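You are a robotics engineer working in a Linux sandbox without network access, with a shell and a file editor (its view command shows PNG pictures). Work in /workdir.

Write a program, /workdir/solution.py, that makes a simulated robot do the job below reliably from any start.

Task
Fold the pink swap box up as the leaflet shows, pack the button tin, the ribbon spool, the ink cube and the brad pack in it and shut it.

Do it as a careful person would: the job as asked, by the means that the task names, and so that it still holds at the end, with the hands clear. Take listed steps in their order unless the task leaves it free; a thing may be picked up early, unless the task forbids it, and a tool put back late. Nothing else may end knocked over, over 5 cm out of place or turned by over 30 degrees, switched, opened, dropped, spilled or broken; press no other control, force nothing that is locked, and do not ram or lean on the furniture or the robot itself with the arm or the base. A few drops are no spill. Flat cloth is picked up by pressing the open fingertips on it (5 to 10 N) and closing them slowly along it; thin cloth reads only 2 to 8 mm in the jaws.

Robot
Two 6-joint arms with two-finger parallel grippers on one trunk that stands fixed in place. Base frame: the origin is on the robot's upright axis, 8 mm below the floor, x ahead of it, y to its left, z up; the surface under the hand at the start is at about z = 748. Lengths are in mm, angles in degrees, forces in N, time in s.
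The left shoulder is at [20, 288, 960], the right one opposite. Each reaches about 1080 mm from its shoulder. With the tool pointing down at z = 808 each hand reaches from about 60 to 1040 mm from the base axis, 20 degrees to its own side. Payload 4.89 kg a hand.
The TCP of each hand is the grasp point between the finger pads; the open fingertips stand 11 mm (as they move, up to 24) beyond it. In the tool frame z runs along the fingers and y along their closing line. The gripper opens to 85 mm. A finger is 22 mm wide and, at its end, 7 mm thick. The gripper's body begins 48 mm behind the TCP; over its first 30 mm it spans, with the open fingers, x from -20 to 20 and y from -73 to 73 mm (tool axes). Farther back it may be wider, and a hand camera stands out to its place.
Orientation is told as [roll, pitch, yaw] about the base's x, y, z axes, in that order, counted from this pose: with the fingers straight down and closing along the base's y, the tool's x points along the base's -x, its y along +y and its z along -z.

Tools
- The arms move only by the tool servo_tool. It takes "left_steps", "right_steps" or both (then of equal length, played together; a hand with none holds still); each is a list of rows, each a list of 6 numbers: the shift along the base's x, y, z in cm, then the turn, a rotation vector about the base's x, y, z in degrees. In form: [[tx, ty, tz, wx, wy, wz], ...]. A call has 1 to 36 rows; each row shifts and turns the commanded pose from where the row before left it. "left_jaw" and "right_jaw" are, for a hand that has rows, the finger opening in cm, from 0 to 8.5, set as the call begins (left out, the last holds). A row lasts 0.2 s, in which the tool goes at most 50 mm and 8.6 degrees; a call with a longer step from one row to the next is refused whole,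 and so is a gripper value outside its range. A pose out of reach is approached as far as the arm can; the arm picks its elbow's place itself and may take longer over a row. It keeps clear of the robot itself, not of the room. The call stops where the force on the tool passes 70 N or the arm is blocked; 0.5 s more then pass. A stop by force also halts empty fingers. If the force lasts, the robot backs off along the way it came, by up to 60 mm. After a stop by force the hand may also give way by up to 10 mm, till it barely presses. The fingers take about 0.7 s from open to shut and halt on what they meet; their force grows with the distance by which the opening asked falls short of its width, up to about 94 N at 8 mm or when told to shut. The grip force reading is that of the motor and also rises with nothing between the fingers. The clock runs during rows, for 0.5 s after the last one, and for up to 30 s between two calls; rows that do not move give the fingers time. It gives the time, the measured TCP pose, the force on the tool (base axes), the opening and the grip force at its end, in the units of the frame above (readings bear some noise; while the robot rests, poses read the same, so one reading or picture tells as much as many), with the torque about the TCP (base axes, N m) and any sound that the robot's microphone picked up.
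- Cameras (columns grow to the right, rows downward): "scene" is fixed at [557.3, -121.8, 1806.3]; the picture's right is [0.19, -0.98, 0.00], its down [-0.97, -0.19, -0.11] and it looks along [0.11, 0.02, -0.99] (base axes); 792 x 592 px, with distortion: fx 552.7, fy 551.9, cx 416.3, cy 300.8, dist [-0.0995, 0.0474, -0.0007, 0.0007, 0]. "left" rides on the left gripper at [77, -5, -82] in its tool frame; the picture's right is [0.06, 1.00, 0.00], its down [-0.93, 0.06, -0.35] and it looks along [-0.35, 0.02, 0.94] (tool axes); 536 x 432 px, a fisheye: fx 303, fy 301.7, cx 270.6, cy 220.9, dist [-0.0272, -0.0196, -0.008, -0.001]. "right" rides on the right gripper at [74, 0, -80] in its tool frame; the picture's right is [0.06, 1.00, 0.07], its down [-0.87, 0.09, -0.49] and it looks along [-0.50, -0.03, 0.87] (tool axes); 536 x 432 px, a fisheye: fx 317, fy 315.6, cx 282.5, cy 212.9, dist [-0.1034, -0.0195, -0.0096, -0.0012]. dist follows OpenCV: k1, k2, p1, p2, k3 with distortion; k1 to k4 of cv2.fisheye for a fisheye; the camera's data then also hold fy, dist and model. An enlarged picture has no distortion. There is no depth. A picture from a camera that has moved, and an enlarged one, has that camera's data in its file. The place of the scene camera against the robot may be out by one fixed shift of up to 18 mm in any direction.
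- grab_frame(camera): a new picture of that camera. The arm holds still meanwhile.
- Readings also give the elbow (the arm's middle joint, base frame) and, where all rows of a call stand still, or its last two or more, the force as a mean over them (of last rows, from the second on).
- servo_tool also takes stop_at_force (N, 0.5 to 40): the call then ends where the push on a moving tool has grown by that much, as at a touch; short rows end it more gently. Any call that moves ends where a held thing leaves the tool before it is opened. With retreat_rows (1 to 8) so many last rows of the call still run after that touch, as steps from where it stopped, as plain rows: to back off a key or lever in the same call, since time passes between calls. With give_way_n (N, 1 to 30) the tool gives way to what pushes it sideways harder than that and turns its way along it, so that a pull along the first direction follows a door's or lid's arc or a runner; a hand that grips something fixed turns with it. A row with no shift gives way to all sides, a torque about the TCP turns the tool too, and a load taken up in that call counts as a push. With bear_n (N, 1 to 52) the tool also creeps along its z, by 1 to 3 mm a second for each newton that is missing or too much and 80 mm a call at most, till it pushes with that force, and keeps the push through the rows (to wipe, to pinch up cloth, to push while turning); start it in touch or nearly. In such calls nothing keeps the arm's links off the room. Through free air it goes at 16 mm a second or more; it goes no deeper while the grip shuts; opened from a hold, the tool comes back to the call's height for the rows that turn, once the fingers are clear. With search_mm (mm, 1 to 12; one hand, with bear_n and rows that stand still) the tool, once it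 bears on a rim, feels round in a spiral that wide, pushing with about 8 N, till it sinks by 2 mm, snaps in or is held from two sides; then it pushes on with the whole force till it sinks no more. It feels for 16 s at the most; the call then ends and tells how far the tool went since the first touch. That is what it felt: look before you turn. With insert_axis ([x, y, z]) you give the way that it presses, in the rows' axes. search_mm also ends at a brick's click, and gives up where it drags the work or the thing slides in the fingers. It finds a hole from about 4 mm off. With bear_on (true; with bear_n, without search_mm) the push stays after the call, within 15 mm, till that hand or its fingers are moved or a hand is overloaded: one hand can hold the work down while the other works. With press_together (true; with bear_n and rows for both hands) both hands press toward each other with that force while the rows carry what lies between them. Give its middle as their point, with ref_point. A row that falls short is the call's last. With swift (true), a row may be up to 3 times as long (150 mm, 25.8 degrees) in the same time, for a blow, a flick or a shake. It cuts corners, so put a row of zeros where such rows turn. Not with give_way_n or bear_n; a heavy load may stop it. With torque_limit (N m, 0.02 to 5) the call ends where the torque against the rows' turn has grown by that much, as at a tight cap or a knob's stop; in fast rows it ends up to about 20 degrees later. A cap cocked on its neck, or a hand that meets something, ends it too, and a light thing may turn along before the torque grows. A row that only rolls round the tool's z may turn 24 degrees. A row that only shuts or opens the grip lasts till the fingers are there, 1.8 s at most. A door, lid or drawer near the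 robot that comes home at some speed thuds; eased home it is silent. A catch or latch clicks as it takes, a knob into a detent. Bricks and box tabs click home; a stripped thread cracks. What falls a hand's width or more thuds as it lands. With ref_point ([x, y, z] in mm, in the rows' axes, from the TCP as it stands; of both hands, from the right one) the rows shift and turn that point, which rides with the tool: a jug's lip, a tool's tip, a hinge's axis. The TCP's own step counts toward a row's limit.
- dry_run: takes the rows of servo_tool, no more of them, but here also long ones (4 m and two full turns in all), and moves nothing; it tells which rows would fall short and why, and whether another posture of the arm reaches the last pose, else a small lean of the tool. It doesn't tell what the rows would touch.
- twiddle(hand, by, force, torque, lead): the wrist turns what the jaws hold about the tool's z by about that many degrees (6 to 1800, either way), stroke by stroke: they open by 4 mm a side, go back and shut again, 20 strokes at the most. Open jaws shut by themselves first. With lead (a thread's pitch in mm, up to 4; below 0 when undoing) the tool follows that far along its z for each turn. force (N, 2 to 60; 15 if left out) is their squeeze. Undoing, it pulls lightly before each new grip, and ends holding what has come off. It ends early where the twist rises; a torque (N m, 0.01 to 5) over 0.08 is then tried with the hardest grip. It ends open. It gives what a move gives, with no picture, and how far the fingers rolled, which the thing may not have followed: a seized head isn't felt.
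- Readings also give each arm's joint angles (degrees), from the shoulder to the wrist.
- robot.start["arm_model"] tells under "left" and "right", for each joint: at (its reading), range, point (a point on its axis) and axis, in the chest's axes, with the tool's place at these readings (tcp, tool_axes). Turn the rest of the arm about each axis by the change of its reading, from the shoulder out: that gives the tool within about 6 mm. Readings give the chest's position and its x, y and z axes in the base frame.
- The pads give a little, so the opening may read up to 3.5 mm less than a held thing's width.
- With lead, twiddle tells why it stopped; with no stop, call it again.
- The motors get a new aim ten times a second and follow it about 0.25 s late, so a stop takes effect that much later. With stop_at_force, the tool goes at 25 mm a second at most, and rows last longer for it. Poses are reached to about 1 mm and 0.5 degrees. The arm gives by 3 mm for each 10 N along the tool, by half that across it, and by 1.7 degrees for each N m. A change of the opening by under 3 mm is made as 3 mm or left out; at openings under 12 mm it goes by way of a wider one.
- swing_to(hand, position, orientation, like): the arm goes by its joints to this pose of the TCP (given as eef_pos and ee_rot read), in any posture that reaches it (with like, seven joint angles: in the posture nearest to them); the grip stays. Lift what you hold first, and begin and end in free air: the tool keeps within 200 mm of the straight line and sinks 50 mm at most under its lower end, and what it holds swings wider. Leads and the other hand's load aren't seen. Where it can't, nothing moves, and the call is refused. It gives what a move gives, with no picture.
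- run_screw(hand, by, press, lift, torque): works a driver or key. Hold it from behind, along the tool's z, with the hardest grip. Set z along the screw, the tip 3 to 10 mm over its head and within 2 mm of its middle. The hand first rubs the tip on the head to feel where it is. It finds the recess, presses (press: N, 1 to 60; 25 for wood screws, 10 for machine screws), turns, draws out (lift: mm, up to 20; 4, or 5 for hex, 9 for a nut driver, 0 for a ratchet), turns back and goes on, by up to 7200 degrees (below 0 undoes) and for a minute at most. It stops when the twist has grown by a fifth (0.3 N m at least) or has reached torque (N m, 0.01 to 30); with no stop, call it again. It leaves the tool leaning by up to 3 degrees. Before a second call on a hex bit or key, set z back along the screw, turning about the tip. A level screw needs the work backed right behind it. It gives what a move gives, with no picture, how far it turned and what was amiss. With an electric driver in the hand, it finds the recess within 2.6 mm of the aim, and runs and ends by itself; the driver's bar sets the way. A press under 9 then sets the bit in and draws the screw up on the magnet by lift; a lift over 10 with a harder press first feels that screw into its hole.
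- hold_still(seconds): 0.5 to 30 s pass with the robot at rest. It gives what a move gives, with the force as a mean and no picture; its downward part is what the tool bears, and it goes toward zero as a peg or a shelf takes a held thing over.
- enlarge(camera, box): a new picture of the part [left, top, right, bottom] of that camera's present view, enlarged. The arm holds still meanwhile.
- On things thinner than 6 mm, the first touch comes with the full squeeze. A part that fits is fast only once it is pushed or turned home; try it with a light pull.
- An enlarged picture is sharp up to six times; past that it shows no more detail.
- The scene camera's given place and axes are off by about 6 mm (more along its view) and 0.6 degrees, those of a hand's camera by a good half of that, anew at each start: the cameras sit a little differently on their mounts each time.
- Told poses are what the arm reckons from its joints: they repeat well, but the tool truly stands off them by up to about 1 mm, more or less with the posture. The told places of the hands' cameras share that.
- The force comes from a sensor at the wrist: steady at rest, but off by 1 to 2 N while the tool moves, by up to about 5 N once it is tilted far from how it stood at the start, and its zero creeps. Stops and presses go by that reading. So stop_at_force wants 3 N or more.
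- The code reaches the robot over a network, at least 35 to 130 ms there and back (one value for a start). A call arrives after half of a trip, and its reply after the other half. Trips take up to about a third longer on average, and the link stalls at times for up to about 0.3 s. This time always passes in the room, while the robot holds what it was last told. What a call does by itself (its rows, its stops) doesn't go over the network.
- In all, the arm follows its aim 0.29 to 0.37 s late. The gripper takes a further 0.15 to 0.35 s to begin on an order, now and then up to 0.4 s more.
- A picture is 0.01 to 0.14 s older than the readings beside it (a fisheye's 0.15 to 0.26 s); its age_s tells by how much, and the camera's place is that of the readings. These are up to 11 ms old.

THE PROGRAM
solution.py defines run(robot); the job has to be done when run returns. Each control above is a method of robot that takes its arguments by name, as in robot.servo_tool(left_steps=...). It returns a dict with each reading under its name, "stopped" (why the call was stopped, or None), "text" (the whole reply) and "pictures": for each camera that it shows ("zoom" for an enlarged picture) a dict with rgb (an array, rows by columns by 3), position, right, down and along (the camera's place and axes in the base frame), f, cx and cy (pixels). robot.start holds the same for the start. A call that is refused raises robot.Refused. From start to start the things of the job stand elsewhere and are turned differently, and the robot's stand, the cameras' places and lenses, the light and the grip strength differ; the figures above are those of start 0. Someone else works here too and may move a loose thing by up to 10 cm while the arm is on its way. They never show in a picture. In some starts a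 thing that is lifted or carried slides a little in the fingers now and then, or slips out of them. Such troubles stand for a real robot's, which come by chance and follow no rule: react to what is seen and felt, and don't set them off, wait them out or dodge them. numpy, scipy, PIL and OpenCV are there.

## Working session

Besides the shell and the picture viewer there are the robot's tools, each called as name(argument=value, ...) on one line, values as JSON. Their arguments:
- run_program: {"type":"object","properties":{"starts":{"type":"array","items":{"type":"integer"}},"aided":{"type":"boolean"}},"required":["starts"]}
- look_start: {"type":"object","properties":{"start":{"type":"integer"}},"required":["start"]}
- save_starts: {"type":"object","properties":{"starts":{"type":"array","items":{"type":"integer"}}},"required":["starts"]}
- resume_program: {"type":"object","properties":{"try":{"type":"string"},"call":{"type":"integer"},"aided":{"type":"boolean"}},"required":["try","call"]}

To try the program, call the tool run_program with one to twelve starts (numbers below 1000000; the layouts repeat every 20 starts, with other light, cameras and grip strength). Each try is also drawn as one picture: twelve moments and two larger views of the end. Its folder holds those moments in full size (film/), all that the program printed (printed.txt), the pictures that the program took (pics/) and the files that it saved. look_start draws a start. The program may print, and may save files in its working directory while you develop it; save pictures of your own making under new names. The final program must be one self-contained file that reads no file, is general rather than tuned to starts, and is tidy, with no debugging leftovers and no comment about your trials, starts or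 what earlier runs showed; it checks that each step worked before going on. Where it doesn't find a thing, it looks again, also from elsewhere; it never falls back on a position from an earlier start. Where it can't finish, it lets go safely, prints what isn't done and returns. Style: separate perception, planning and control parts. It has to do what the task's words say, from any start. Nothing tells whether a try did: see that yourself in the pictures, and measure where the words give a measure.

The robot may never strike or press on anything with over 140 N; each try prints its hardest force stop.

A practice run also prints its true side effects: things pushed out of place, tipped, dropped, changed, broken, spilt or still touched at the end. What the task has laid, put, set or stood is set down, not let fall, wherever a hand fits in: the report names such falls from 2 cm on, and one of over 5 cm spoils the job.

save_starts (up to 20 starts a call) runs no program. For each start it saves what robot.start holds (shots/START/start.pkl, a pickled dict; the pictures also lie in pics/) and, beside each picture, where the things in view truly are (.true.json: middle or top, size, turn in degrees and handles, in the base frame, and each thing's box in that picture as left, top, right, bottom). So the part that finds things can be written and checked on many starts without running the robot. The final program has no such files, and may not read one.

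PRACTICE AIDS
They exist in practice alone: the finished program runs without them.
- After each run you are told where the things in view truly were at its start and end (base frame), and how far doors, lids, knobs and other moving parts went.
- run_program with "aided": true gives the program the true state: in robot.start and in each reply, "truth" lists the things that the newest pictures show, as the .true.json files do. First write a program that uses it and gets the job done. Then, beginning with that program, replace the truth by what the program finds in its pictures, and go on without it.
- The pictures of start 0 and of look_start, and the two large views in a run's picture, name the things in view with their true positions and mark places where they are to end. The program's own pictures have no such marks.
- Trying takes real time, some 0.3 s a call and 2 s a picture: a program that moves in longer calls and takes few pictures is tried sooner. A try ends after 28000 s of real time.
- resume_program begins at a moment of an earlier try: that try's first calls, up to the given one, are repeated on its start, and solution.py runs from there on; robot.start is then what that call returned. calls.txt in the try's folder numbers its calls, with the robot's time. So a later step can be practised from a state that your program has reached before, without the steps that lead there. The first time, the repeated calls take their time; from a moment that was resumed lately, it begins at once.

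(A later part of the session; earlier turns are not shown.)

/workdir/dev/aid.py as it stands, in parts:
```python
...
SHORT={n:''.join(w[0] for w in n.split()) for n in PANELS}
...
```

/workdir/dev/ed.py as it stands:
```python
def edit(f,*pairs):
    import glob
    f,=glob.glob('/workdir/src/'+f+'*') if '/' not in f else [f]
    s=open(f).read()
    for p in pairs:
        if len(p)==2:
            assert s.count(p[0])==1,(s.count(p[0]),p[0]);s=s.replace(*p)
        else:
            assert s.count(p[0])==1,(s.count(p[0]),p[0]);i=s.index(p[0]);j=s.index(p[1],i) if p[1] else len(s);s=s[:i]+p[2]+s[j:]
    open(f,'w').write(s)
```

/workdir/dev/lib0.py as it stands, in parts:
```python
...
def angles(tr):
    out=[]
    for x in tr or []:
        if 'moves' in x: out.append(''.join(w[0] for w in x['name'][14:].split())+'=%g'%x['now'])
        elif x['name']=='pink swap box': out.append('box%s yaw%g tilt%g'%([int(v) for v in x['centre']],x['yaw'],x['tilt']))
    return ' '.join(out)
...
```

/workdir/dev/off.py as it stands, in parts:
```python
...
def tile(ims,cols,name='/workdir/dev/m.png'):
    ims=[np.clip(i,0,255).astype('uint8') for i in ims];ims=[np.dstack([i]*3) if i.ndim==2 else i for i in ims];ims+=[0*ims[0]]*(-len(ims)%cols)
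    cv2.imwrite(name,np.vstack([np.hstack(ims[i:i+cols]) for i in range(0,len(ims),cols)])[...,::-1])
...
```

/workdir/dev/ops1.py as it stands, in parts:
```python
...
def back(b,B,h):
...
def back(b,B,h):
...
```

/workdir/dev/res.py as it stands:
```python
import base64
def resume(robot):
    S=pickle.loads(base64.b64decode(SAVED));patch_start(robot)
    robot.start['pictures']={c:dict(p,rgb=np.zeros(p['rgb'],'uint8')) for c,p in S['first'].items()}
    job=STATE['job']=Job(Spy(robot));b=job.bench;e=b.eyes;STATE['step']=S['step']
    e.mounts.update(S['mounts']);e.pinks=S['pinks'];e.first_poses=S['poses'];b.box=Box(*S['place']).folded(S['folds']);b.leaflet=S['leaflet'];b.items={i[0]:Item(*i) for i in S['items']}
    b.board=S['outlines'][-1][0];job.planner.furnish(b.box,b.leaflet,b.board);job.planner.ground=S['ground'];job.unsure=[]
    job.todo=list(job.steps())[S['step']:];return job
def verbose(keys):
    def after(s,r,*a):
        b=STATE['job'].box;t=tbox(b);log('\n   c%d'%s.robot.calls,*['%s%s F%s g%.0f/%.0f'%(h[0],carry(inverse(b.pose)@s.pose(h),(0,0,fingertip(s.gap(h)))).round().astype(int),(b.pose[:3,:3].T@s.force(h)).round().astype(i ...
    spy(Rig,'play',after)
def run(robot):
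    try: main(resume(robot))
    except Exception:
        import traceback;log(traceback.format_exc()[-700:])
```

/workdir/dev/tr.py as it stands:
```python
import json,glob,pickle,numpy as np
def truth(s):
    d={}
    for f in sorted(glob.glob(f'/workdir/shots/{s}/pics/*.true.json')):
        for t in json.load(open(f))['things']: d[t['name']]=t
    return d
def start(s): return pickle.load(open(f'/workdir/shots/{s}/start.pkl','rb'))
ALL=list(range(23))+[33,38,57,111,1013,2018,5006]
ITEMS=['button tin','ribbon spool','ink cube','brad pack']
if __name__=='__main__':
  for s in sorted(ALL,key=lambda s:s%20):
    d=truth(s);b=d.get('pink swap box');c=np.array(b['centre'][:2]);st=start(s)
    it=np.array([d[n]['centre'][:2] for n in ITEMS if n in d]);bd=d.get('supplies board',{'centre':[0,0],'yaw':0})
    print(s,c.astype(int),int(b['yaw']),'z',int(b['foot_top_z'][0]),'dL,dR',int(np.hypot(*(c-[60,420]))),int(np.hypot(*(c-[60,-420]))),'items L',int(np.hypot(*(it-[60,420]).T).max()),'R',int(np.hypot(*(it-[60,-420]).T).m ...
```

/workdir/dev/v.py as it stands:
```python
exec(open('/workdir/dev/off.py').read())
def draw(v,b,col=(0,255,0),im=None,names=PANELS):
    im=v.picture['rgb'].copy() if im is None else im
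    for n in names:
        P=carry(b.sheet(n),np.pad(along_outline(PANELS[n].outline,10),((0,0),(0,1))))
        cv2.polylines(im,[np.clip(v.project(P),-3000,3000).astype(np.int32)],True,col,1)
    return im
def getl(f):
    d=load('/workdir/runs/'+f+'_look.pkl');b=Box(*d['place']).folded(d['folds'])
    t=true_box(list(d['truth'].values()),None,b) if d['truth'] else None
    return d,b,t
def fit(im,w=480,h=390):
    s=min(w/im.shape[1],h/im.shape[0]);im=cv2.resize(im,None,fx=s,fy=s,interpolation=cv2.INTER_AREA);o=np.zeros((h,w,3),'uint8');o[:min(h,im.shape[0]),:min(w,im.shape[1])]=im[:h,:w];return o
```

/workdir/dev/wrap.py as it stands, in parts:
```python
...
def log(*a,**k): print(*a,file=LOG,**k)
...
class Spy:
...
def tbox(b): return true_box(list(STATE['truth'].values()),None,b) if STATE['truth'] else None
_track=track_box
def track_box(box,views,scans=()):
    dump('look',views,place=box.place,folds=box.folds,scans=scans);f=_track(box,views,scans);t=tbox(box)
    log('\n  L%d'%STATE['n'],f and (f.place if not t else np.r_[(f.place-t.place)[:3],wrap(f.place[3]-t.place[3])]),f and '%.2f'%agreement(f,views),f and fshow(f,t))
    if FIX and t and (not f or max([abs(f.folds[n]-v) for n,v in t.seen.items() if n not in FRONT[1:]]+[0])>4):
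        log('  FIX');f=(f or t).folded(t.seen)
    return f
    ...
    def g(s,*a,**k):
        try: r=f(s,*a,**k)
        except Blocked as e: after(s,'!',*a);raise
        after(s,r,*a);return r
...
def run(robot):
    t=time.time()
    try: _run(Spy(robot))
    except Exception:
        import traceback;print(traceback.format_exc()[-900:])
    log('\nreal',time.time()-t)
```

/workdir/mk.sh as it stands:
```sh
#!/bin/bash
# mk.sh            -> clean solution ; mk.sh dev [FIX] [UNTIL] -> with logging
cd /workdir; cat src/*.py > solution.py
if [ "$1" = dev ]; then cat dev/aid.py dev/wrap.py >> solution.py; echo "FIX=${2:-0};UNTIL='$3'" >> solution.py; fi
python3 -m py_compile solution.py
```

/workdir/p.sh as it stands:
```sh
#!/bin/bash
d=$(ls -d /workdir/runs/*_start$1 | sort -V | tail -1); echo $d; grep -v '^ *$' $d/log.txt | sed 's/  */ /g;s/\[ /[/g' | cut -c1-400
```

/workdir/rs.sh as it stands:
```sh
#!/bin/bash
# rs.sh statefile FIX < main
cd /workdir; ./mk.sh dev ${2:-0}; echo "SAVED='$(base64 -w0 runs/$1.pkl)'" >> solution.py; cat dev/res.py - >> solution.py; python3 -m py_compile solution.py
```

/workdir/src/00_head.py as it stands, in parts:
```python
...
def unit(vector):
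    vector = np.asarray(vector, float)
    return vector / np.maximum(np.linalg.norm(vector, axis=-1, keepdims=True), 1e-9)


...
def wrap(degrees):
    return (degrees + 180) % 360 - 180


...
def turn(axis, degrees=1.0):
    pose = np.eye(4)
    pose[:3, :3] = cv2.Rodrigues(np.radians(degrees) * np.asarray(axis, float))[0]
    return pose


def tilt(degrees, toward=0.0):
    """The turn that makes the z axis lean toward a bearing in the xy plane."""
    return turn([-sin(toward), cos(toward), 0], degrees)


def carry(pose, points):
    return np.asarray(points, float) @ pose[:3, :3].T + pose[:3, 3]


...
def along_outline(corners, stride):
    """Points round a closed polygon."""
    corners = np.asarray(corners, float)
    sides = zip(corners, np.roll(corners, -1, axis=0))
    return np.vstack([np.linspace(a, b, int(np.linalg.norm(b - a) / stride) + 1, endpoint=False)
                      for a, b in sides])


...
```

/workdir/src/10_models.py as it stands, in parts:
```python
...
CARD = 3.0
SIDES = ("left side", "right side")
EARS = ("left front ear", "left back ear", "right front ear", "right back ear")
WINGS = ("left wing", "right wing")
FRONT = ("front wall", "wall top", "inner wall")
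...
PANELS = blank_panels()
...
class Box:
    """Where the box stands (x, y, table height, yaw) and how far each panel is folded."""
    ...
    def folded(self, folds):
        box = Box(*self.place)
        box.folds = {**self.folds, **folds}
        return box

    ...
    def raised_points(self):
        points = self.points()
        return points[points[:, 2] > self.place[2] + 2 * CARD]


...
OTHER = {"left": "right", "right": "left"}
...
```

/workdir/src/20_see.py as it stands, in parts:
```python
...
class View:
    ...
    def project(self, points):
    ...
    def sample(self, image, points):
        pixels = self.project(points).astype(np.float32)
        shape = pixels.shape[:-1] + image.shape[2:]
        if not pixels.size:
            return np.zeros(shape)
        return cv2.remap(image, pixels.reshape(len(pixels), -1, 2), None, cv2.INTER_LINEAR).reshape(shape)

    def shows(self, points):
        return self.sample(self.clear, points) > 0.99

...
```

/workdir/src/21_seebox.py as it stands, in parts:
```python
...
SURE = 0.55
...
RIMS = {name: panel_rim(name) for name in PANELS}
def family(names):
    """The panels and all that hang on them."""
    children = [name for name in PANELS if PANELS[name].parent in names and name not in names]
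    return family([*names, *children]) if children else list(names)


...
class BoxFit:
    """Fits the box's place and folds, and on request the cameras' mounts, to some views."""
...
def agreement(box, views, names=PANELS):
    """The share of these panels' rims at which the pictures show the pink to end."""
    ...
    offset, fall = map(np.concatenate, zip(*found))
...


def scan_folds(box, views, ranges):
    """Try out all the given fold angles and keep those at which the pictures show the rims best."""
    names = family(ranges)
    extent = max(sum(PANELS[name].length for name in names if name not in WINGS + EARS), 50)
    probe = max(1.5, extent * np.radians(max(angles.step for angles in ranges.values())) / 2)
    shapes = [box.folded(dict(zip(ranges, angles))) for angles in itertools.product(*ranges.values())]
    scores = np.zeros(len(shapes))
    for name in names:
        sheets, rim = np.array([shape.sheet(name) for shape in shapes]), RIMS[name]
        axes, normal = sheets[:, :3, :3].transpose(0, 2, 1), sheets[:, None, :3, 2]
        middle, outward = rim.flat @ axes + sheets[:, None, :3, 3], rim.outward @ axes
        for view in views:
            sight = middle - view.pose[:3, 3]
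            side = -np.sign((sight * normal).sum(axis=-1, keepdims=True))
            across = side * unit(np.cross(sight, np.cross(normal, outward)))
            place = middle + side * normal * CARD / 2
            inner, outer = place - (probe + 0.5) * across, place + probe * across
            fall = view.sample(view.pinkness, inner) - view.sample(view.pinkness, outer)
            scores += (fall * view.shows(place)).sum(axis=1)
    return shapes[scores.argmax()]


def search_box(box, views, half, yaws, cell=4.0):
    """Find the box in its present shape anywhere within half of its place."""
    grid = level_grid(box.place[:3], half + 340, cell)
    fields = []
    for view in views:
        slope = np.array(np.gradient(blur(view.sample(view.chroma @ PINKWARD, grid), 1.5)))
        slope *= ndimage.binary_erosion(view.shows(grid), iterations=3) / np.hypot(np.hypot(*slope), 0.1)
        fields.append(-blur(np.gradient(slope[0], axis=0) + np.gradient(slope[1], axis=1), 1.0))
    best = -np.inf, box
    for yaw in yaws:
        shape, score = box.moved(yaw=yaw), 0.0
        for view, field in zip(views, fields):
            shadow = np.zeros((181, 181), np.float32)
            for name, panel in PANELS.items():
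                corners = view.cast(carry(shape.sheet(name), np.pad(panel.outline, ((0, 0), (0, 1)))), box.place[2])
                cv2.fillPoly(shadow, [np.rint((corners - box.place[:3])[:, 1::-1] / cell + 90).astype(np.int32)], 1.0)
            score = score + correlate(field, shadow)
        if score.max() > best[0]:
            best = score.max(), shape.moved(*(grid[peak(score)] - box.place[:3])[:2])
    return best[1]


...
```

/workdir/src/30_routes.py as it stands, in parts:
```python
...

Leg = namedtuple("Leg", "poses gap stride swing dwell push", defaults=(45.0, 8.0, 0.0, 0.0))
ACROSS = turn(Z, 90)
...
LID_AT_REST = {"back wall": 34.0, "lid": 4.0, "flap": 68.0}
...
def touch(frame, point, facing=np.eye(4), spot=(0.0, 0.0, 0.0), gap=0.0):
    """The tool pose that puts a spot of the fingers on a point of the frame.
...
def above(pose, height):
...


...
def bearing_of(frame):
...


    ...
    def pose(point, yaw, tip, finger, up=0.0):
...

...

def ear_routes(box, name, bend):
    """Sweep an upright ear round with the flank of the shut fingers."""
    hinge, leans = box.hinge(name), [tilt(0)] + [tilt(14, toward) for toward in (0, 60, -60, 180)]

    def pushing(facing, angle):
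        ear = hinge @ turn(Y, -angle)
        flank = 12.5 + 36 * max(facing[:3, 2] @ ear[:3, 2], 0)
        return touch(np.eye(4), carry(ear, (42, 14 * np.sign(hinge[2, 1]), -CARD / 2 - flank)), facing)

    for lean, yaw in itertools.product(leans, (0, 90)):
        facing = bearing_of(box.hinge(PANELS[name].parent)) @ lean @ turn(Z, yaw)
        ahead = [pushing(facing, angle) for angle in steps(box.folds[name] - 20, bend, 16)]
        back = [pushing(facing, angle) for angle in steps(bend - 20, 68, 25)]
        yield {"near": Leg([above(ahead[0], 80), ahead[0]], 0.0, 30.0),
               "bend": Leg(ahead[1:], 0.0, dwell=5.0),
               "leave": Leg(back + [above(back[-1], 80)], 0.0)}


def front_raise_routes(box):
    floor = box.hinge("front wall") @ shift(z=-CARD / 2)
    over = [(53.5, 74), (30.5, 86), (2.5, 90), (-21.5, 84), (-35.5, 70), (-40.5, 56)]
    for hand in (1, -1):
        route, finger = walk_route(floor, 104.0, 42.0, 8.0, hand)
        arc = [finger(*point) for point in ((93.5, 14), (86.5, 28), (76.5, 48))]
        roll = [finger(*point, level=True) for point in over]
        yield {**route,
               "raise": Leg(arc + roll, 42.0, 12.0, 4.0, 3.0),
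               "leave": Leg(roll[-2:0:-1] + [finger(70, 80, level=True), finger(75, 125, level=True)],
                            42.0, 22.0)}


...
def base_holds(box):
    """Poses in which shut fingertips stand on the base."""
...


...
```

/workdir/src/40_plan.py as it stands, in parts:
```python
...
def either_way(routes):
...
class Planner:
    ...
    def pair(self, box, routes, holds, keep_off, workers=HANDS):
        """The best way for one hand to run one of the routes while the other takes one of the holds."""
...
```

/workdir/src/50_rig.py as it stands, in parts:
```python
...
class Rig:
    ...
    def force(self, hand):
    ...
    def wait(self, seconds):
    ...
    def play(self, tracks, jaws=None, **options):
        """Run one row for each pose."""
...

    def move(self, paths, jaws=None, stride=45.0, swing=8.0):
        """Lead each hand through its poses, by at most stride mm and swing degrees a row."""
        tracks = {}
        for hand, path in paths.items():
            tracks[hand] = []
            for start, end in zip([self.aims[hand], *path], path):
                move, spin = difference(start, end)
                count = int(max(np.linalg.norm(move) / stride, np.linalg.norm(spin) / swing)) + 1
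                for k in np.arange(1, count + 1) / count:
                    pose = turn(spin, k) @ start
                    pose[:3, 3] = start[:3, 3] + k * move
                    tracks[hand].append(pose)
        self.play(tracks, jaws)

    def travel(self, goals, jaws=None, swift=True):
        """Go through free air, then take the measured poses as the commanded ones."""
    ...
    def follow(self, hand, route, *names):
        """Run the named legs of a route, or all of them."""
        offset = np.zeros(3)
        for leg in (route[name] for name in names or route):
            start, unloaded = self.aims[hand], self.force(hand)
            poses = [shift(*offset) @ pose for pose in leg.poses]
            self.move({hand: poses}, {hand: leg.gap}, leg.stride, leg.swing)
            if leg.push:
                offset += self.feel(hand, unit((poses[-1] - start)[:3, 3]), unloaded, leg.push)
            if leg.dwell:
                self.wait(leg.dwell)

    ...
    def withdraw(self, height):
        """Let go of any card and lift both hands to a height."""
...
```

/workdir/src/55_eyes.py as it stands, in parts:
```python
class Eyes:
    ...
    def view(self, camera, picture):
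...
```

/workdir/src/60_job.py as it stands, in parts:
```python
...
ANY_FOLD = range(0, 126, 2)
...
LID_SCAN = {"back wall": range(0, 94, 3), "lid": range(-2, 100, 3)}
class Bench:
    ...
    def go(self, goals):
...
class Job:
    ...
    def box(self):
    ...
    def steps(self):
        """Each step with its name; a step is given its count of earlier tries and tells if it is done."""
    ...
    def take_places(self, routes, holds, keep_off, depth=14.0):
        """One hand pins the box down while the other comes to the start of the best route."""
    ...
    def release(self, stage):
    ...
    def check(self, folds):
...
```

View /workdir/dev/m.png

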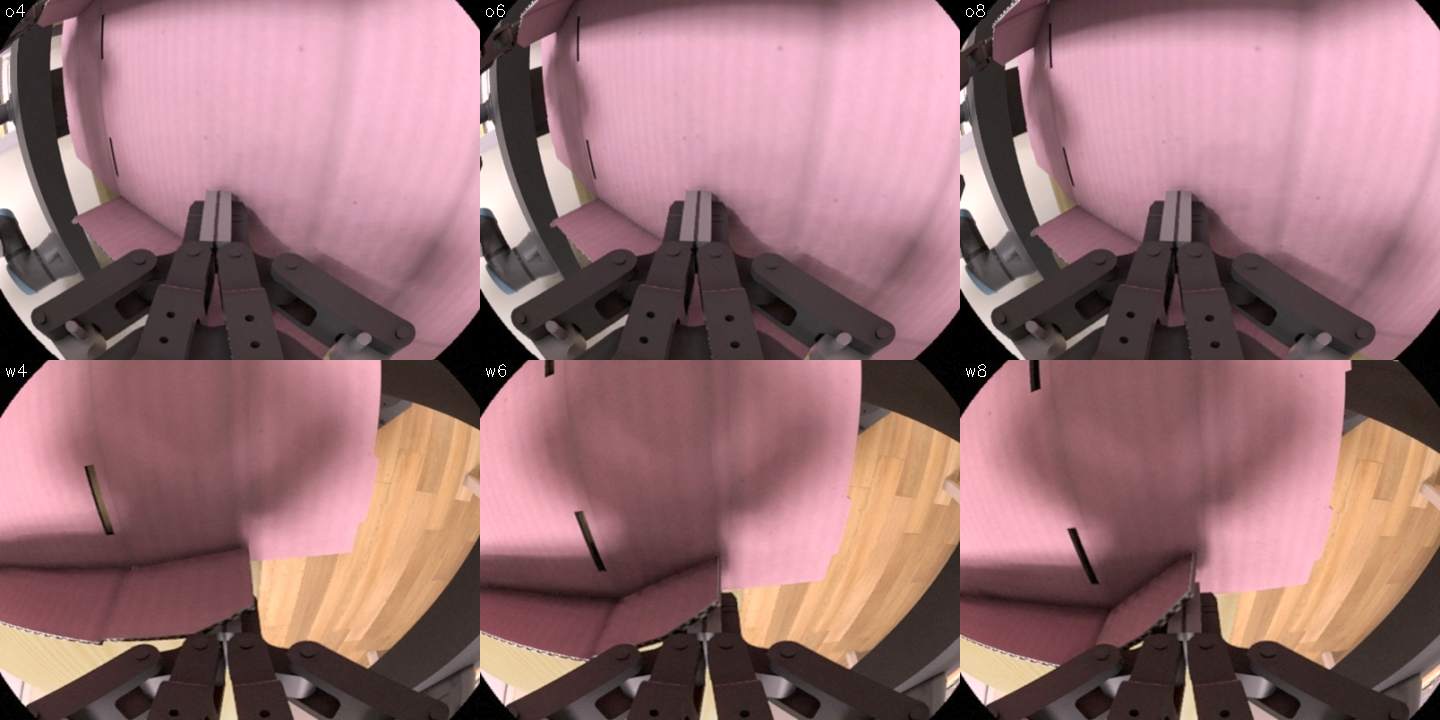

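```bash
cd /workdir && python3 - <<'E'
exec(open('dev/ed.py').read())
edit('30',('''"poses gap stride swing dwell push", defaults=(45.0, 8.0, 0.0, 0.0))''','''"poses gap stride swing dwell push limit", defaults=(45.0, 8.0, 0.0, 0.0, 0.0))'''),
('def ear_routes','    for lean, yaw in itertools.product(leans','''def ear_routes(box, name, bend):
    """Sweep an upright ear round with the flank of the shut fingers.

    They climb as they go, which keeps the ear's tip out of the creases and slots under it.
    """
    hinge = box.folded({PANELS[name].parent: 90.0}).hinge(name)
    leans = [tilt(0)] + [tilt(14, toward) for toward in (0, 60, -60, 180)]

    def pushing(facing, angle):
        ear = hinge @ turn(Y, -angle)
        flank = 12.5 + 36 * max(facing[:3, 2] @ ear[:3, 2], 0)
        height = np.interp(angle, (-60, 0, 100), (16, 8, 28)) * np.sign(hinge[2, 1])
        return touch(np.eye(4), carry(ear, (42, height, -CARD / 2 - flank)), facing)

'''),
('''               "bend": Leg(ahead[1:], 0.0, dwell=5.0),
               "leave": Leg(back + [above(back[-1], 80)], 0.0)}''','''               "bend": Leg(ahead[1:], 0.0, dwell=5.0, limit=12.0),
               "leave": Leg(back + [above(back[-1], 70)], 0.0)}'''))
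edit('50',('def move(self, paths, jaws=None, stride=45.0, swing=8.0):','def move(self, paths, jaws=None, stride=45.0, swing=8.0, **options):'),
('''        self.play(tracks, jaws)

    def travel''','''        self.play(tracks, jaws, **options)

    def travel'''),
('''            self.move({hand: poses}, {hand: leg.gap}, leg.stride, leg.swing)
''','''            guard = {"stop_at_force": leg.limit} if leg.limit else {}
            self.move({hand: poses}, {hand: leg.gap}, leg.stride, leg.swing, **guard)
'''))
E
./rs.sh 040_start13/state_58 <<'E'
def main(job):
    verbose('fw wt ls lfe');rig=job.rig;ear='left front ear'
    keep=np.vstack([job.box.folded({ear:f}).raised_points() for f in (90,120,150)]+[job.box.raised_points()])
    st=job.take_places(ear_routes(job.box,ear,150),base_holds(job.box),keep);h=st.worker
    rig.follow(h,st.route,'near');o=OTHER[h]
    for i,p in enumerate(st.route['bend'].poses):
        rig.move({h:[p]},stop_at_force=12)
    rig.wait(5);rig.follow(h,st.route,'leave');job.release(st)
E
```

```text
(no output)
```

resume_program(try="040_start13", call=58, aided=true)

```text
start 13: the program ran to its end; ended at 117 s after 14 calls; force stops 0; side effects: swap is still touched; swap left front ear is still touched; picture: runs/042_start13/film.png
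truly, at the start (base frame, mm): pink swap box middle [486.0, 154.0, 751.0], turned -81.0 degrees; button tin middle [634.0, -194.0, 765.0], turned 137.0 degrees; pink swap box inside top [488.0, 154.0, 753.0], turned -81.0 degrees; ribbon spool middle [616.0, -89.0, 766.0], turned 23.0 degrees; ink cube middle [666.0, -134.0, 765.0], turned 141.0 degrees; brad pack middle [576.0, -155.0, 765.0], turned -14.0 degrees; supplies board middle [628.0, -142.0, 753.0], turned 38.0 degrees; pink swap box lid middle [692.0, 186.0, 751.0], turned to 0.0 degrees (shut 90.0, open 0.0); pink swap box back wall middle [592.0, 170.0, 751.0], turned to -0.0 degrees (shut 90.0, open 0.0); pink swap box left lid wing middle [679.0, 292.0, 751.0], turned to 0.0 degrees (shut 90.0, open 0.0); pink swap box left back ear middle [573.0, 285.0, 751.0], turned to 0.0 degrees (shut 90.0, open 0.0); pink swap box right lid wing middle [712.0, 82.0, 751.0], turned to 0.0 degrees (shut 90.0, open 0.0); pink swap box lid flap middle [788.0, 201.0, 751.0], turned to 0.0 degrees (shut 90.0, open 0.0); pink swap box right back ear middle [609.0, 55.0, 751.0], turned to 0.0 degrees (shut 90.0, open 0.0); pink swap box left side middle [468.0, 269.0, 751.0], turned to 0.0 degrees (shut 90.0, open 0.0); pink swap box right side middle [504.0, 39.0, 751.0], turned to 0.0 degrees (shut 90.0, open 0.0)
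truly, at the end (base frame, mm): pink swap box middle [496.0, 150.0, 753.0], turned -79.0 degrees; button tin middle [634.0, -194.0, 765.0], turned 137.0 degrees; pink swap box inside top [498.0, 150.0, 754.0], turned -79.0 degrees; ribbon spool middle [616.0, -89.0, 766.0], turned 23.0 degrees; ink cube middle [666.0, -134.0, 765.0], turned 141.0 degrees; brad pack middle [576.0, -155.0, 765.0], turned -14.0 degrees; pink swap box left front ear middle [387.0, 197.0, 777.0], turned to 46.0 degrees (shut 90.0, open 0.0); pink swap box right side middle [514.0, 61.0, 778.0], turned to 92.8 degrees (shut 90.0, open 0.0); pink swap box back wall middle [601.0, 171.0, 751.0], turned to 1.1 degrees (shut 90.0, open 0.0); pink swap box front wall middle [392.0, 129.0, 753.0], turned to -4.5 degrees (shut 90.0, open 0.0); pink swap box wall top middle [364.0, 124.0, 751.0], turned to 1.8 degrees (shut 90.0, open 0.0); pink swap box right back ear middle [616.0, 64.0, 777.0], turned to -39.5 degrees (shut 90.0, open 0.0); pink swap box inner wall middle [336.0, 118.0, 751.0], turned to 1.6 degrees (shut 90.0, open 0.0); pink swap box left side middle [479.0, 237.0, 778.0], turned to 96.5 degrees (shut 90.0, open 0.0); pink swap box left back ear middle [574.0, 273.0, 778.0], turned to -38.1 degrees (shut 90.0, open 0.0); pink swap box lid middle [700.0, 191.0, 751.0], turned to -0.0 degrees (shut 90.0, open 0.0)
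truly, parts that move: pink swap box lid turns from 90 (shut) to 0 (open) degrees: 0 at the start, -0.1 to 0 on the way, -0 at the end; pink swap box back wall turns from 90 (shut) to 0 (open) degrees: -0 at the start, -0 to 2.1 on the way, 1.1 at the end; pink swap box left lid wing turns from 90 (shut) to 0 (open) degrees: 0 at the start, 0 to 0 on the way, 0 at the end; pink swap box left back ear turns from 90 (shut) to 0 (open) degrees: 0 at the start, -38.1 to 0 on the way, -38.1 at the end; pink swap box right lid wing turns from 90 (shut) to 0 (open) degrees: 0 at the start, 0 to 0 on the way, 0 at the end; pink swap box lid flap turns from 90 (shut) to 0 (open) degrees: 0 at the start, 0 to 0 on the way, 0 at the end; pink swap box right back ear turns from 90 (shut) to 0 (open) degrees: 0 at the start, -39.5 to 0 on the way, -39.5 at the end; pink swap box left side turns from 90 (shut) to 0 (open) degrees: 0 at the start, 0 to 104 on the way, 96.5 at the end
```

```bash
cd /workdir && ./p.sh 13
```

```text
/workdir/runs/042_start13
 c1 l[43 97 101] F[-2 0 0] g0/28 r[-137 -84 98] F[1 0 0] g0/28 t0 fw=0 wt=-0 ls=92 lfe=-38 glance [-0.9 0.8]
 c4 l[41 36 5] F[-4 -6 35] g0/28 t0 fw=0 ls=92 lfe=-38 press l 35N
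 c5 r[-138 -85 18] F[1 0 0] g0/28 t0 fw=0 wt=-0 ls=92 lfe=-38 r:near [1 0 0] t0 bw=0 l=-0 
 c6 r[-136 -96 15] F[1 1 0] g0/27 t0 fw=0 wt=-0 ls=92 lfe=-38 
 c7 r[-132 -105 13] F[0 0 1] g0/28 t0 fw=0 wt=-0 ls=91 lfe=-26 
 c8 r[-125 -114 11] F[0 1 0] g0/28 t0 fw=0 wt=-0 ls=91 lfe=-13 
 c9 r[-115 -122 9] F[-1 2 0] g0/27 t0 fw=0 wt=-0 ls=92 lfe=1 
 c10 r[-103 -126 12] F[-1 0 0] g0/27 t0 fw=0 wt=-0 ls=94 lfe=13 
 c11 r[-90 -127 15] F[0 0 -1] g0/28 t0 fw=0 wt=-0 ls=94 lfe=22 
 c12 r[-78 -124 18] F[-5 -2 -1] g0/28 t1 fw=-4 wt=3 ls=101 lfe=28 
 c13 r[-69 -119 21] F[-8 -10 -1] g0/28 t2 fw=-8 wt=5 ls=104 lfe=35 
 c14 r[-64 -114 23] F[-2 -2 0] g0/28 t1 fw=-5 wt=2 ls=96 lfe=46 le "solution.py", line 1381, in move
 self.play(tracks, jaws, **options)
 ~~~~~~~~~^^^^^^^^^^^^^^^^^^^^^^^^^
 File "solution.py", line 1967, in g
 try: r=f(s,*a,**k)
 ~^^^^^^^^^^
 File "solution.py", line 1352, in play
 return self.recover(stopped, {hand: track[done:] for hand, track in tracks.items()})
 ~~~~~~~~~~~~^^^^^^^^^^^^^^^^^^^^^^^^^^^^^^^^^^^^^^^^^^^^^^^^^^^^^^^^^^^^^^^^^
 File "solution.py", line 1363, in recover
 raise Blocked(stopped or "a pose was out of reach")
<run_path>.Blocked: stopped in row 1 (right hand): the force on the tool changed by as much as was asked; the commanded pose now lies on the row's line, as far along as the tool got
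```

```bash
cd /workdir && python3 - <<'E'
exec(open('dev/ed.py').read())
edit('30',
('def ear_routes','def front_raise_routes','''def ear_routes(box, name, bend):
    """Sweep an upright ear round with the flank of the shut fingers.

    Its tip must not dip into the creases under it, so the side is first eased outward, and the
    fingers push low down and climb as they go.
    """
    side = PANELS[name].parent
    hinge = box.folded({side: 90.0}).hinge(name)
    end = -np.sign(hinge[2, 1])

    def easing(facing, angle):
        return touch(np.eye(4), carry(box.hinge(side) @ turn(Y, -angle), (42, 62 * end, 12)), facing)

    def pushing(facing, angle):
        ear = hinge @ turn(Y, -angle)
        height = np.interp(angle, (-60, 0, 100), (16, 8, 28))
        flank = 12.5 + (50 - height) * max(facing[:3, 2] @ ear[:3, 2], 0)
        return touch(np.eye(4), carry(ear, (45, -height * end, -CARD / 2 - flank)), facing)

    for (lean, toward), yaw in itertools.product(((18, 40), (18, 0), (18, 75), (8, 30), (0, 0)), (0, 90)):
        facing = bearing_of(box.hinge(side)) @ tilt(lean, toward * end) @ turn(Z, yaw)
        ease = [easing(facing, angle) for angle in (104, 80, 86)]
        ahead = [pushing(facing, angle) for angle in steps(box.folds[name] - 22, bend, 16)]
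        back = [pushing(facing, angle) for angle in steps(bend - 20, 68, 25)]
        yield {"near": Leg([above(ease[0], 60), *ease, above(ease[-1], 28), above(ahead[0], 58), ahead[0]], 0.0, 30.0),
               "bend": Leg(ahead[1:], 0.0, dwell=5.0, limit=12.0),
               "leave": Leg(back + [above(back[-1], 70)], 0.0)}


'''))
exec(open('dev/off.py').read())
b=Box(0,0,0,0).folded({'left side':93,'right side':93,**{e:-39 for e in EARS}})
for e in EARS:
    r=next(ear_routes(b,e,150));print(e,[carry(p,(0,0,23.7)).round().astype(int).tolist() for p in r['near'].poses+r['bend'].poses[::3]],-r['near'].poses[0][:3,2])
E
./rs.sh 040_start13/state_58 <<'E'
def main(job):
  rig=job.rig
  for ear,k in zip(EARS,(0,1,8,7)):
    keep=np.vstack([job.box.folded({ear:f}).raised_points() for f in (90,120,150)]+[job.box.raised_points()])
    log('\n',ear,[round(job.planner.pair(job.box,either_way([r]),base_holds(job.box),keep).score) for r in ear_routes(job.box,ear,150)])
    st=job.take_places([list(ear_routes(job.box,ear,150))[k]],base_holds(job.box),keep);h=st.worker
    rig.follow(h,st.route,'near');o=OTHER[h];s=PANELS[ear].parent
    try:
      for i,p in enumerate(st.route['bend'].poses):
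        rig.move({h:[p]},stop_at_force=12);t=tbox(job.box);log(' %.0f/%.0f/%.0fN'%(t.seen.get(ear,-1),t.seen.get(s,-1),np.linalg.norm(rig.force(h))),end='')
      rig.wait(5);rig.follow(h,st.route,'leave');job.release(st)
    except Blocked: rig.withdraw(950)
    job.unsure=[{ear:ANY_FOLD}];job.check({ear:86})
E
```

```text
left front ear [[-70, -62, 99], [-70, -62, 39], [-87, -62, 45], [-82, -62, 44], [-82, -62, 72], [-139, -86, 75], [-139, -86, 17], [-134, -100, 16], [-106, -123, 10], [-70, -120, 18], [-47, -93, 27], [-49, -57, 29]] [-0.2 -0.2  1. ]
left back ear [[-70, 62, 99], [-70, 62, 39], [-87, 62, 45], [-82, 62, 44], [-82, 62, 72], [-139, 86, 76], [-139, 86, 18], [-134, 100, 16], [-106, 123, 10], [-70, 120, 18], [-47, 93, 27], [-49, 57, 30]] [-0.2  0.2  1. ]
right front ear [[70, -62, 99], [70, -62, 39], [87, -62, 45], [82, -62, 44], [82, -62, 72], [139, -86, 76], [139, -86, 17], [134, -100, 16], [106, -123, 10], [70, -120, 18], [47, -93, 27], [49, -57, 30]] [ 0.2 -0.2  1. ]
right back ear [[70, 62, 99], [70, 62, 39], [87, 62, 45], [82, 62, 44], [82, 62, 72], [139, 86, 76], [139, 86, 17], [134, 100, 16], [106, 123, 10], [70, 120, 18], [47, 93, 27], [49, 57, 30]] [0.2 0.2 1. ]
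```

```bash
cd /workdir && sed -i 's/for angle in (104, 80, 86)/for angle in (112, 80, 86)/' src/30_routes.py solution.py && grep -c "(112, 80, 86)" solution.py
```

```text
1
```

resume_program(try="040_start13", call=58, aided=true)

```text
start 13: the program ran to its end; ended at 272 s after 104 calls; force stops 0; side effects: none; picture: runs/043_start13/film.png
truly, at the start (base frame, mm): pink swap box middle [486.0, 154.0, 751.0], turned -81.0 degrees; button tin middle [634.0, -194.0, 765.0], turned 137.0 degrees; pink swap box inside top [488.0, 154.0, 753.0], turned -81.0 degrees; ribbon spool middle [616.0, -89.0, 766.0], turned 23.0 degrees; ink cube middle [666.0, -134.0, 765.0], turned 141.0 degrees; brad pack middle [576.0, -155.0, 765.0], turned -14.0 degrees; supplies board middle [628.0, -142.0, 753.0], turned 38.0 degrees; pink swap box lid middle [692.0, 186.0, 751.0], turned to 0.0 degrees (shut 90.0, open 0.0); pink swap box back wall middle [592.0, 170.0, 751.0], turned to -0.0 degrees (shut 90.0, open 0.0); pink swap box left lid wing middle [679.0, 292.0, 751.0], turned to 0.0 degrees (shut 90.0, open 0.0); pink swap box left back ear middle [573.0, 285.0, 751.0], turned to 0.0 degrees (shut 90.0, open 0.0); pink swap box right lid wing middle [712.0, 82.0, 751.0], turned to 0.0 degrees (shut 90.0, open 0.0); pink swap box lid flap middle [788.0, 201.0, 751.0], turned to 0.0 degrees (shut 90.0, open 0.0); pink swap box right back ear middle [609.0, 55.0, 751.0], turned to 0.0 degrees (shut 90.0, open 0.0); pink swap box left side middle [468.0, 269.0, 751.0], turned to 0.0 degrees (shut 90.0, open 0.0); pink swap box right side middle [504.0, 39.0, 751.0], turned to 0.0 degrees (shut 90.0, open 0.0)
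truly, at the end (base frame, mm): pink swap box middle [492.0, 156.0, 751.0], turned -81.0 degrees; button tin middle [634.0, -194.0, 765.0], turned 137.0 degrees; pink swap box inside top [494.0, 156.0, 753.0], turned -81.0 degrees; ribbon spool middle [616.0, -89.0, 766.0], turned 23.0 degrees; ink cube middle [666.0, -134.0, 765.0], turned 141.0 degrees; brad pack middle [576.0, -155.0, 765.0], turned -14.0 degrees; pink swap box left front ear middle [401.0, 208.0, 779.0], turned to 83.3 degrees (shut 90.0, open 0.0); pink swap box right front ear middle [423.0, 79.0, 779.0], turned to 85.2 degrees (shut 90.0, open 0.0); pink swap box right side middle [507.0, 63.0, 776.0], turned to 84.5 degrees (shut 90.0, open 0.0); pink swap box left side middle [477.0, 249.0, 776.0], turned to 83.0 degrees (shut 90.0, open 0.0); pink swap box front wall middle [387.0, 139.0, 751.0], turned to 0.0 degrees (shut 90.0, open 0.0); pink swap box wall top middle [359.0, 134.0, 751.0], turned to -0.0 degrees (shut 90.0, open 0.0); pink swap box right back ear middle [582.0, 104.0, 779.0], turned to 85.5 degrees (shut 90.0, open 0.0); pink swap box inner wall middle [331.0, 130.0, 751.0], turned to -0.0 degrees (shut 90.0, open 0.0); pink swap box left back ear middle [561.0, 235.0, 779.0], turned to 84.9 degrees (shut 90.0, open 0.0); supplies board middle [628.0, -142.0, 753.0], turned 38.0 degrees
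truly, parts that move: pink swap box lid turns from 90 (shut) to 0 (open) degrees: 0 at the start, -0.1 to 0 on the way, -0 at the end; pink swap box back wall turns from 90 (shut) to 0 (open) degrees: -0 at the start, -0 to 0.1 on the way, -0 at the end; pink swap box left lid wing turns from 90 (shut) to 0 (open) degrees: 0 at the start, 0 to 0 on the way, 0 at the end; pink swap box left back ear turns from 90 (shut) to 0 (open) degrees: 0 at the start, -38.1 to 145.9 on the way, 84.9 at the end; pink swap box right lid wing turns from 90 (shut) to 0 (open) degrees: 0 at the start, 0 to 0 on the way, 0 at the end; pink swap box lid flap turns from 90 (shut) to 0 (open) degrees: 0 at the start, 0 to 0 on the way, 0 at the end; pink swap box right back ear turns from 90 (shut) to 0 (open) degrees: 0 at the start, -39.5 to 146.5 on the way, 85.5 at the end; pink swap box left side turns from 90 (shut) to 0 (open) degrees: 0 at the start, 0 to 92.4 on the way, 83 at the end
```

```bash
cd /workdir && ./p.sh 13
```

```text
/workdir/runs/043_start13
 left front ear [15, 17, 6, 6, 36, 36, 20, 27, 21, 25]
 glance [-0.9 0.3] press l 39N r:near [1 0 0] t0 bw=0 l=-0 -38/82/2N -29/82/2N -16/82/2N -3/82/1N 12/82/1N 27/82/1N 41/83/1N 55/84/1N 70/84/2N 84/84/1N 99/84/2N 116/83/1N 131/83/2N 143/82/2N dwell 38N 2N lfe=143 ls=82 r:leave [1 0 -1] t0 bw=0 l=-0 
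 L1 [0.1 0.5 -0.6 0. ] 0.93 ls=82 rs=93 lfe=85(+2) rfe=-40 lbe=-39 rbe=-39
 left back ear [39, 39, 39, 39, 39, 39, 39, 39, 37, 37]
 glance [-0.4 0.1] press r 26N l:near [-2 1 0] t0 bw=0 lw=0 -37/82/2N -26/82/2N -13/82/2N -0/82/2N 16/83/2N 31/85/2N 45/86/3N 61/86/2N 75/86/3N 89/86/2N 104/86/1N 118/85/2N 133/85/2N 146/83/2N dwell 2N 25N lbe=146 l:leave [-1 1 0] t0 bw=0 
 L2 [0.3 0.5 -0.6 0.1] 0.94 ls=83 rs=93 lfe=85(+2) rfe=-40 lbe=85 rbe=-39
 right front ear [39, 39, 38, 39, 39, 39, 37, 37, 37, 36]
 glance [-1.9 -0.9] press l 39N r:near [1 0 -1] t0 bw=0 -39/84/1N -27/84/2N -13/84/2N -1/87/4N 11/90/2N 27/90/2N 42/91/2N 57/91/2N 72/91/2N 86/91/2N 102/91/1N 118/90/1N 133/89/1N 146/88/1N dwell 38N 1N rfe=146 rs=88 r:leave [1 0 -1] t0 bw=0 
 L3 [0.2 0.5 -0.6 0.1] 0.92 ls=83 rs=87 lfe=85(+2) rfe=87(+2) lbe=85 rbe=-39
 right back ear [39, 38, 37, 38, 38, 38, 38, 35, 33, 28]
 glance [-0.3 0.4] press r 25N l:near [-1 0 -1] t0 bw=0 rw=0 -39/84/1N -24/84/0N -11/84/0N 1/86/1N 18/86/1N 33/86/1N 46/87/1N 61/87/1N 74/88/1N 88/87/1N 104/87/2N 119/87/2N 134/87/2N 146/85/2N dwell 2N 25N rbe=146 l:leave [-1 0 -1] t0 bw=0 
 L4 [0.2 0.5 -0.6 0.3] 0.94 ls=83 rs=85 lfe=85(+2) rfe=87(+2) lbe=85 rbe=86
```

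```bash
cd /workdir && python3 - <<'E'
exec(open('dev/ed.py').read())
edit('21',
('def scan_folds','def search_box','''def rim_scores(sheets, view, probe):
    """For each shape that some panels may take, how plainly the pink ends at their rims."""
    scores = 0.0
    for name, sheet in sheets.items():
        axes, normal = sheet[:, :3, :3].transpose(0, 2, 1), sheet[:, None, :3, 2]
        middle, outward = RIMS[name].flat @ axes + sheet[:, None, :3, 3], RIMS[name].outward @ axes
        sight = middle - view.pose[:3, 3]
        side = -np.sign((sight * normal).sum(axis=-1, keepdims=True))
        across = side * unit(np.cross(sight, np.cross(normal, outward)))
        place = middle + side * normal * CARD / 2
        inner, outer = place - (probe + 0.5) * across, place + probe * across
        fall = view.sample(view.pinkness, inner) - view.sample(view.pinkness, outer)
        scores += (fall * view.shows(place)).sum(axis=1)
    return scores


def cover_scores(box, sheets, view, shrink=4):
    """For each shape that some panels may take, the area of pink less other colours that they add."""
    def outlines(name, sheet):
        rim = np.pad(along_outline(PANELS[name].outline, 60.0), ((0, 0), (0, 1)))
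        pixels = view.project(rim @ sheet[:, :3, :3].transpose(0, 2, 1) + sheet[:, None, :3, 3])
        return np.rint(np.clip(pixels, -4000, 4000) / shrink).astype(np.int32)

    def filled(polygons):
        mask = np.zeros(gain.shape, np.float32)
        for polygon in polygons:
            cv2.fillPoly(mask, [polygon], 1.0)
        return mask

    gain = ((2 * view.pinkness - 1) * view.clear)[::shrink, ::shrink]
    gain = gain * (1 - filled(outlines(name, box.sheet(name)[None])[0] for name in PANELS if name not in sheets))
    cell = shrink * np.linalg.norm(view.pose[:3, 3] - box.place[:3]) / view.picture["f"]
    shapes = zip(*(outlines(name, sheet) for name, sheet in sheets.items()))
    return cell ** 2 * np.array([np.vdot(gain, filled(polygons)) for polygons in shapes])


def scan_folds(box, views, ranges):
    """Try out all the given fold angles and keep those which agree best with the pictures."""
    names = family(ranges)
    extent = max(sum(PANELS[name].length for name in names if name not in WINGS + EARS), 50)
    probe = max(1.5, extent * np.radians(max(angles.step for angles in ranges.values())) / 2)
    shapes = [box.folded(dict(zip(ranges, angles))) for angles in itertools.product(*ranges.values())]
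    sheets = {name: np.array([shape.sheet(name) for shape in shapes]) for name in names}
    scores = sum(rim_scores(sheets, view, probe) + cover_scores(box, sheets, view) / 100 for view in views)
    return shapes[scores.argmax()]


'''),
('def track_box',None,'''def track_box(box, views, scans=(), settled=()):
    """Bring the model up to date; None if the box is lost.

    The scans give the folds that may have changed much; the settled ones cannot have changed.
    """
    loose = family([name for ranges in scans for name in ranges])
    firm = [name for name in PANELS if name not in loose]
    found = BoxFit(box, views, names=firm).run((10, 6, 3))
    if agreement(found, views, firm) < SURE:
        found = BoxFit(search_box(box, views, 140, range(-60, 61, 4)), views, names=firm).run((10, 6, 3))
        if agreement(found, views, firm) < SURE:
            return None
    for ranges in scans:
        found = scan_folds(found, views, ranges)
    bent = [name for name, fold in found.folds.items() if abs(fold) > 10 or name in loose]
    return BoxFit(found, views, [name for name in bent if name not in settled]).run()


'''))
edit('/workdir/dev/wrap.py',('def track_box(box,views,scans=()):','def track_box(box,views,scans=(),settled=()):'),('scans=scans);f=_track(box,views,scans)','scans=scans,settled=settled);f=_track(box,views,scans,settled)'))
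E
cat > dev/t1.py <<'E'
exec(open('/workdir/dev/v.py').read())
TRAY=SIDES+EARS+FRONT
def rep(k,f,t,d,t0): print(k,(f.place-t.place+180)%360-180,'%.2f'%agreement(f,d['views']),' '.join('%s=%.0f(%+.0f)'%(SHORT[n],f.folds[n],f.folds[n]-t.folds[n]) for n in family(['back wall'])),'%.1fs'%(time.time()-t0))
for k in ('019','020','021','022','023','024','025','034','035'):
    d,b,t=getl('040_start13/'+k);b=b.folded(dict.fromkeys(TRAY,90)).folded({'left back ear':87,'right back ear':87});t0=time.time()
    if k=='019': sc=d['scans']
    elif k<'025':
        b=b.folded({'back wall':75,'lid':15,'left wing':91,'right wing':91*(k>'020'),'flap':0});sc=[{'back wall':range(48,94,3),'lid':range(0,44,3)}]+[{w:ANY_FOLD} for w in WINGS]
    else:
        b=b.folded({**LID_AT_REST,**dict.fromkeys(WINGS,91)});sc=[LID_SCAN]+[{n:ANY_FOLD} for n in (*WINGS,'flap')]
    f=track_box(b,d['views'],sc,TRAY);rep(k,f,t,d,t0)
E
OMP_NUM_THREADS=1 python3 dev/t1.py
```

```text
019 [ 0.9  1.1 -0.7 -0.1] 0.95 bw=26(-8) l=14(+12) f=3(+3) lw=2(+2) rw=-1(-1) 0.5s
020 [ 0.5  1.3 -0.7  0.1] 0.84 bw=65(+2) l=24(-3) f=-2(-2) lw=91(-1) rw=-4(-4) 0.2s
021 [ 0.   3.  -0.7  0.3] 0.94 bw=64(+0) l=26(-0) f=0(-0) lw=128(+37) rw=87(+2) 0.2s
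022 [ 0.2  2.2 -0.7  0.2] 0.95 bw=64(+0) l=26(+0) f=0(-0) lw=104(+12) rw=96(+2) 0.2s
023 [ 0.4  2.6 -0.7  0.1] 0.95 bw=64(+0) l=26(-0) f=-0(-0) lw=128(+36) rw=98(+1) 0.2s
024 [ 0.6  0.9 -0.7 -0.1] 0.84 bw=61(-3) l=29(+3) f=2(+1) lw=91(-1) rw=97(-0) 0.2s
025 [ 1.1  0.7 -0.7  0.2] 0.89 bw=21(-2) l=15(+3) f=66(-2) lw=91(-0) rw=97(+0) 0.7s
034 [ 1.5  1.2 -0.7  0.4] 0.85 bw=19(-4) l=24(+11) f=52(-16) lw=89(-3) rw=112(+15) 0.7s
035 [ 1.1  0.7 -0.7  0.3] 0.88 bw=21(-2) l=17(+4) f=48(-19) lw=91(-0) rw=103(+7) 0.7s
```

```bash
cd /workdir && cat > dev/t2.py <<'E'
exec(open('/workdir/dev/v.py').read())
TRAY=SIDES+EARS+FRONT;ims=[]
for k in ('034',):
    d,b,t=getl('040_start13/'+k);b=b.folded(dict.fromkeys(TRAY,90)).folded({'left back ear':87,'right back ear':87});t0=time.time()
    b=b.folded({**LID_AT_REST,**dict.fromkeys(WINGS,91)});sc=[LID_SCAN]+[{n:ANY_FOLD} for n in (*WINGS,'flap')]
    f=track_box(b,d['views'],sc,TRAY);g=scan_folds(b,d['views'],LID_SCAN);print(g.folds)
    t=f.folded(t.seen)
    for bb in (f,t):
      for v in d['views']: ims.append(fit(draw(v,bb,names=family(['back wall']),im=(v.picture['rgb']*(0.6+0.4*v.clear[...,None])).astype('uint8'))))
tile(ims,3)
E
OMP_NUM_THREADS=1 python3 dev/t2.py
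```

```text
{'front wall': 90, 'wall top': 90, 'inner wall': 90, 'back wall': 0, 'lid': 46, 'flap': 68.0, 'left side': 90, 'right side': 90, 'left front ear': 90, 'right front ear': 90, 'left back ear': 87, 'right back ear': 87, 'left wing': 91, 'right wing': 91}
```

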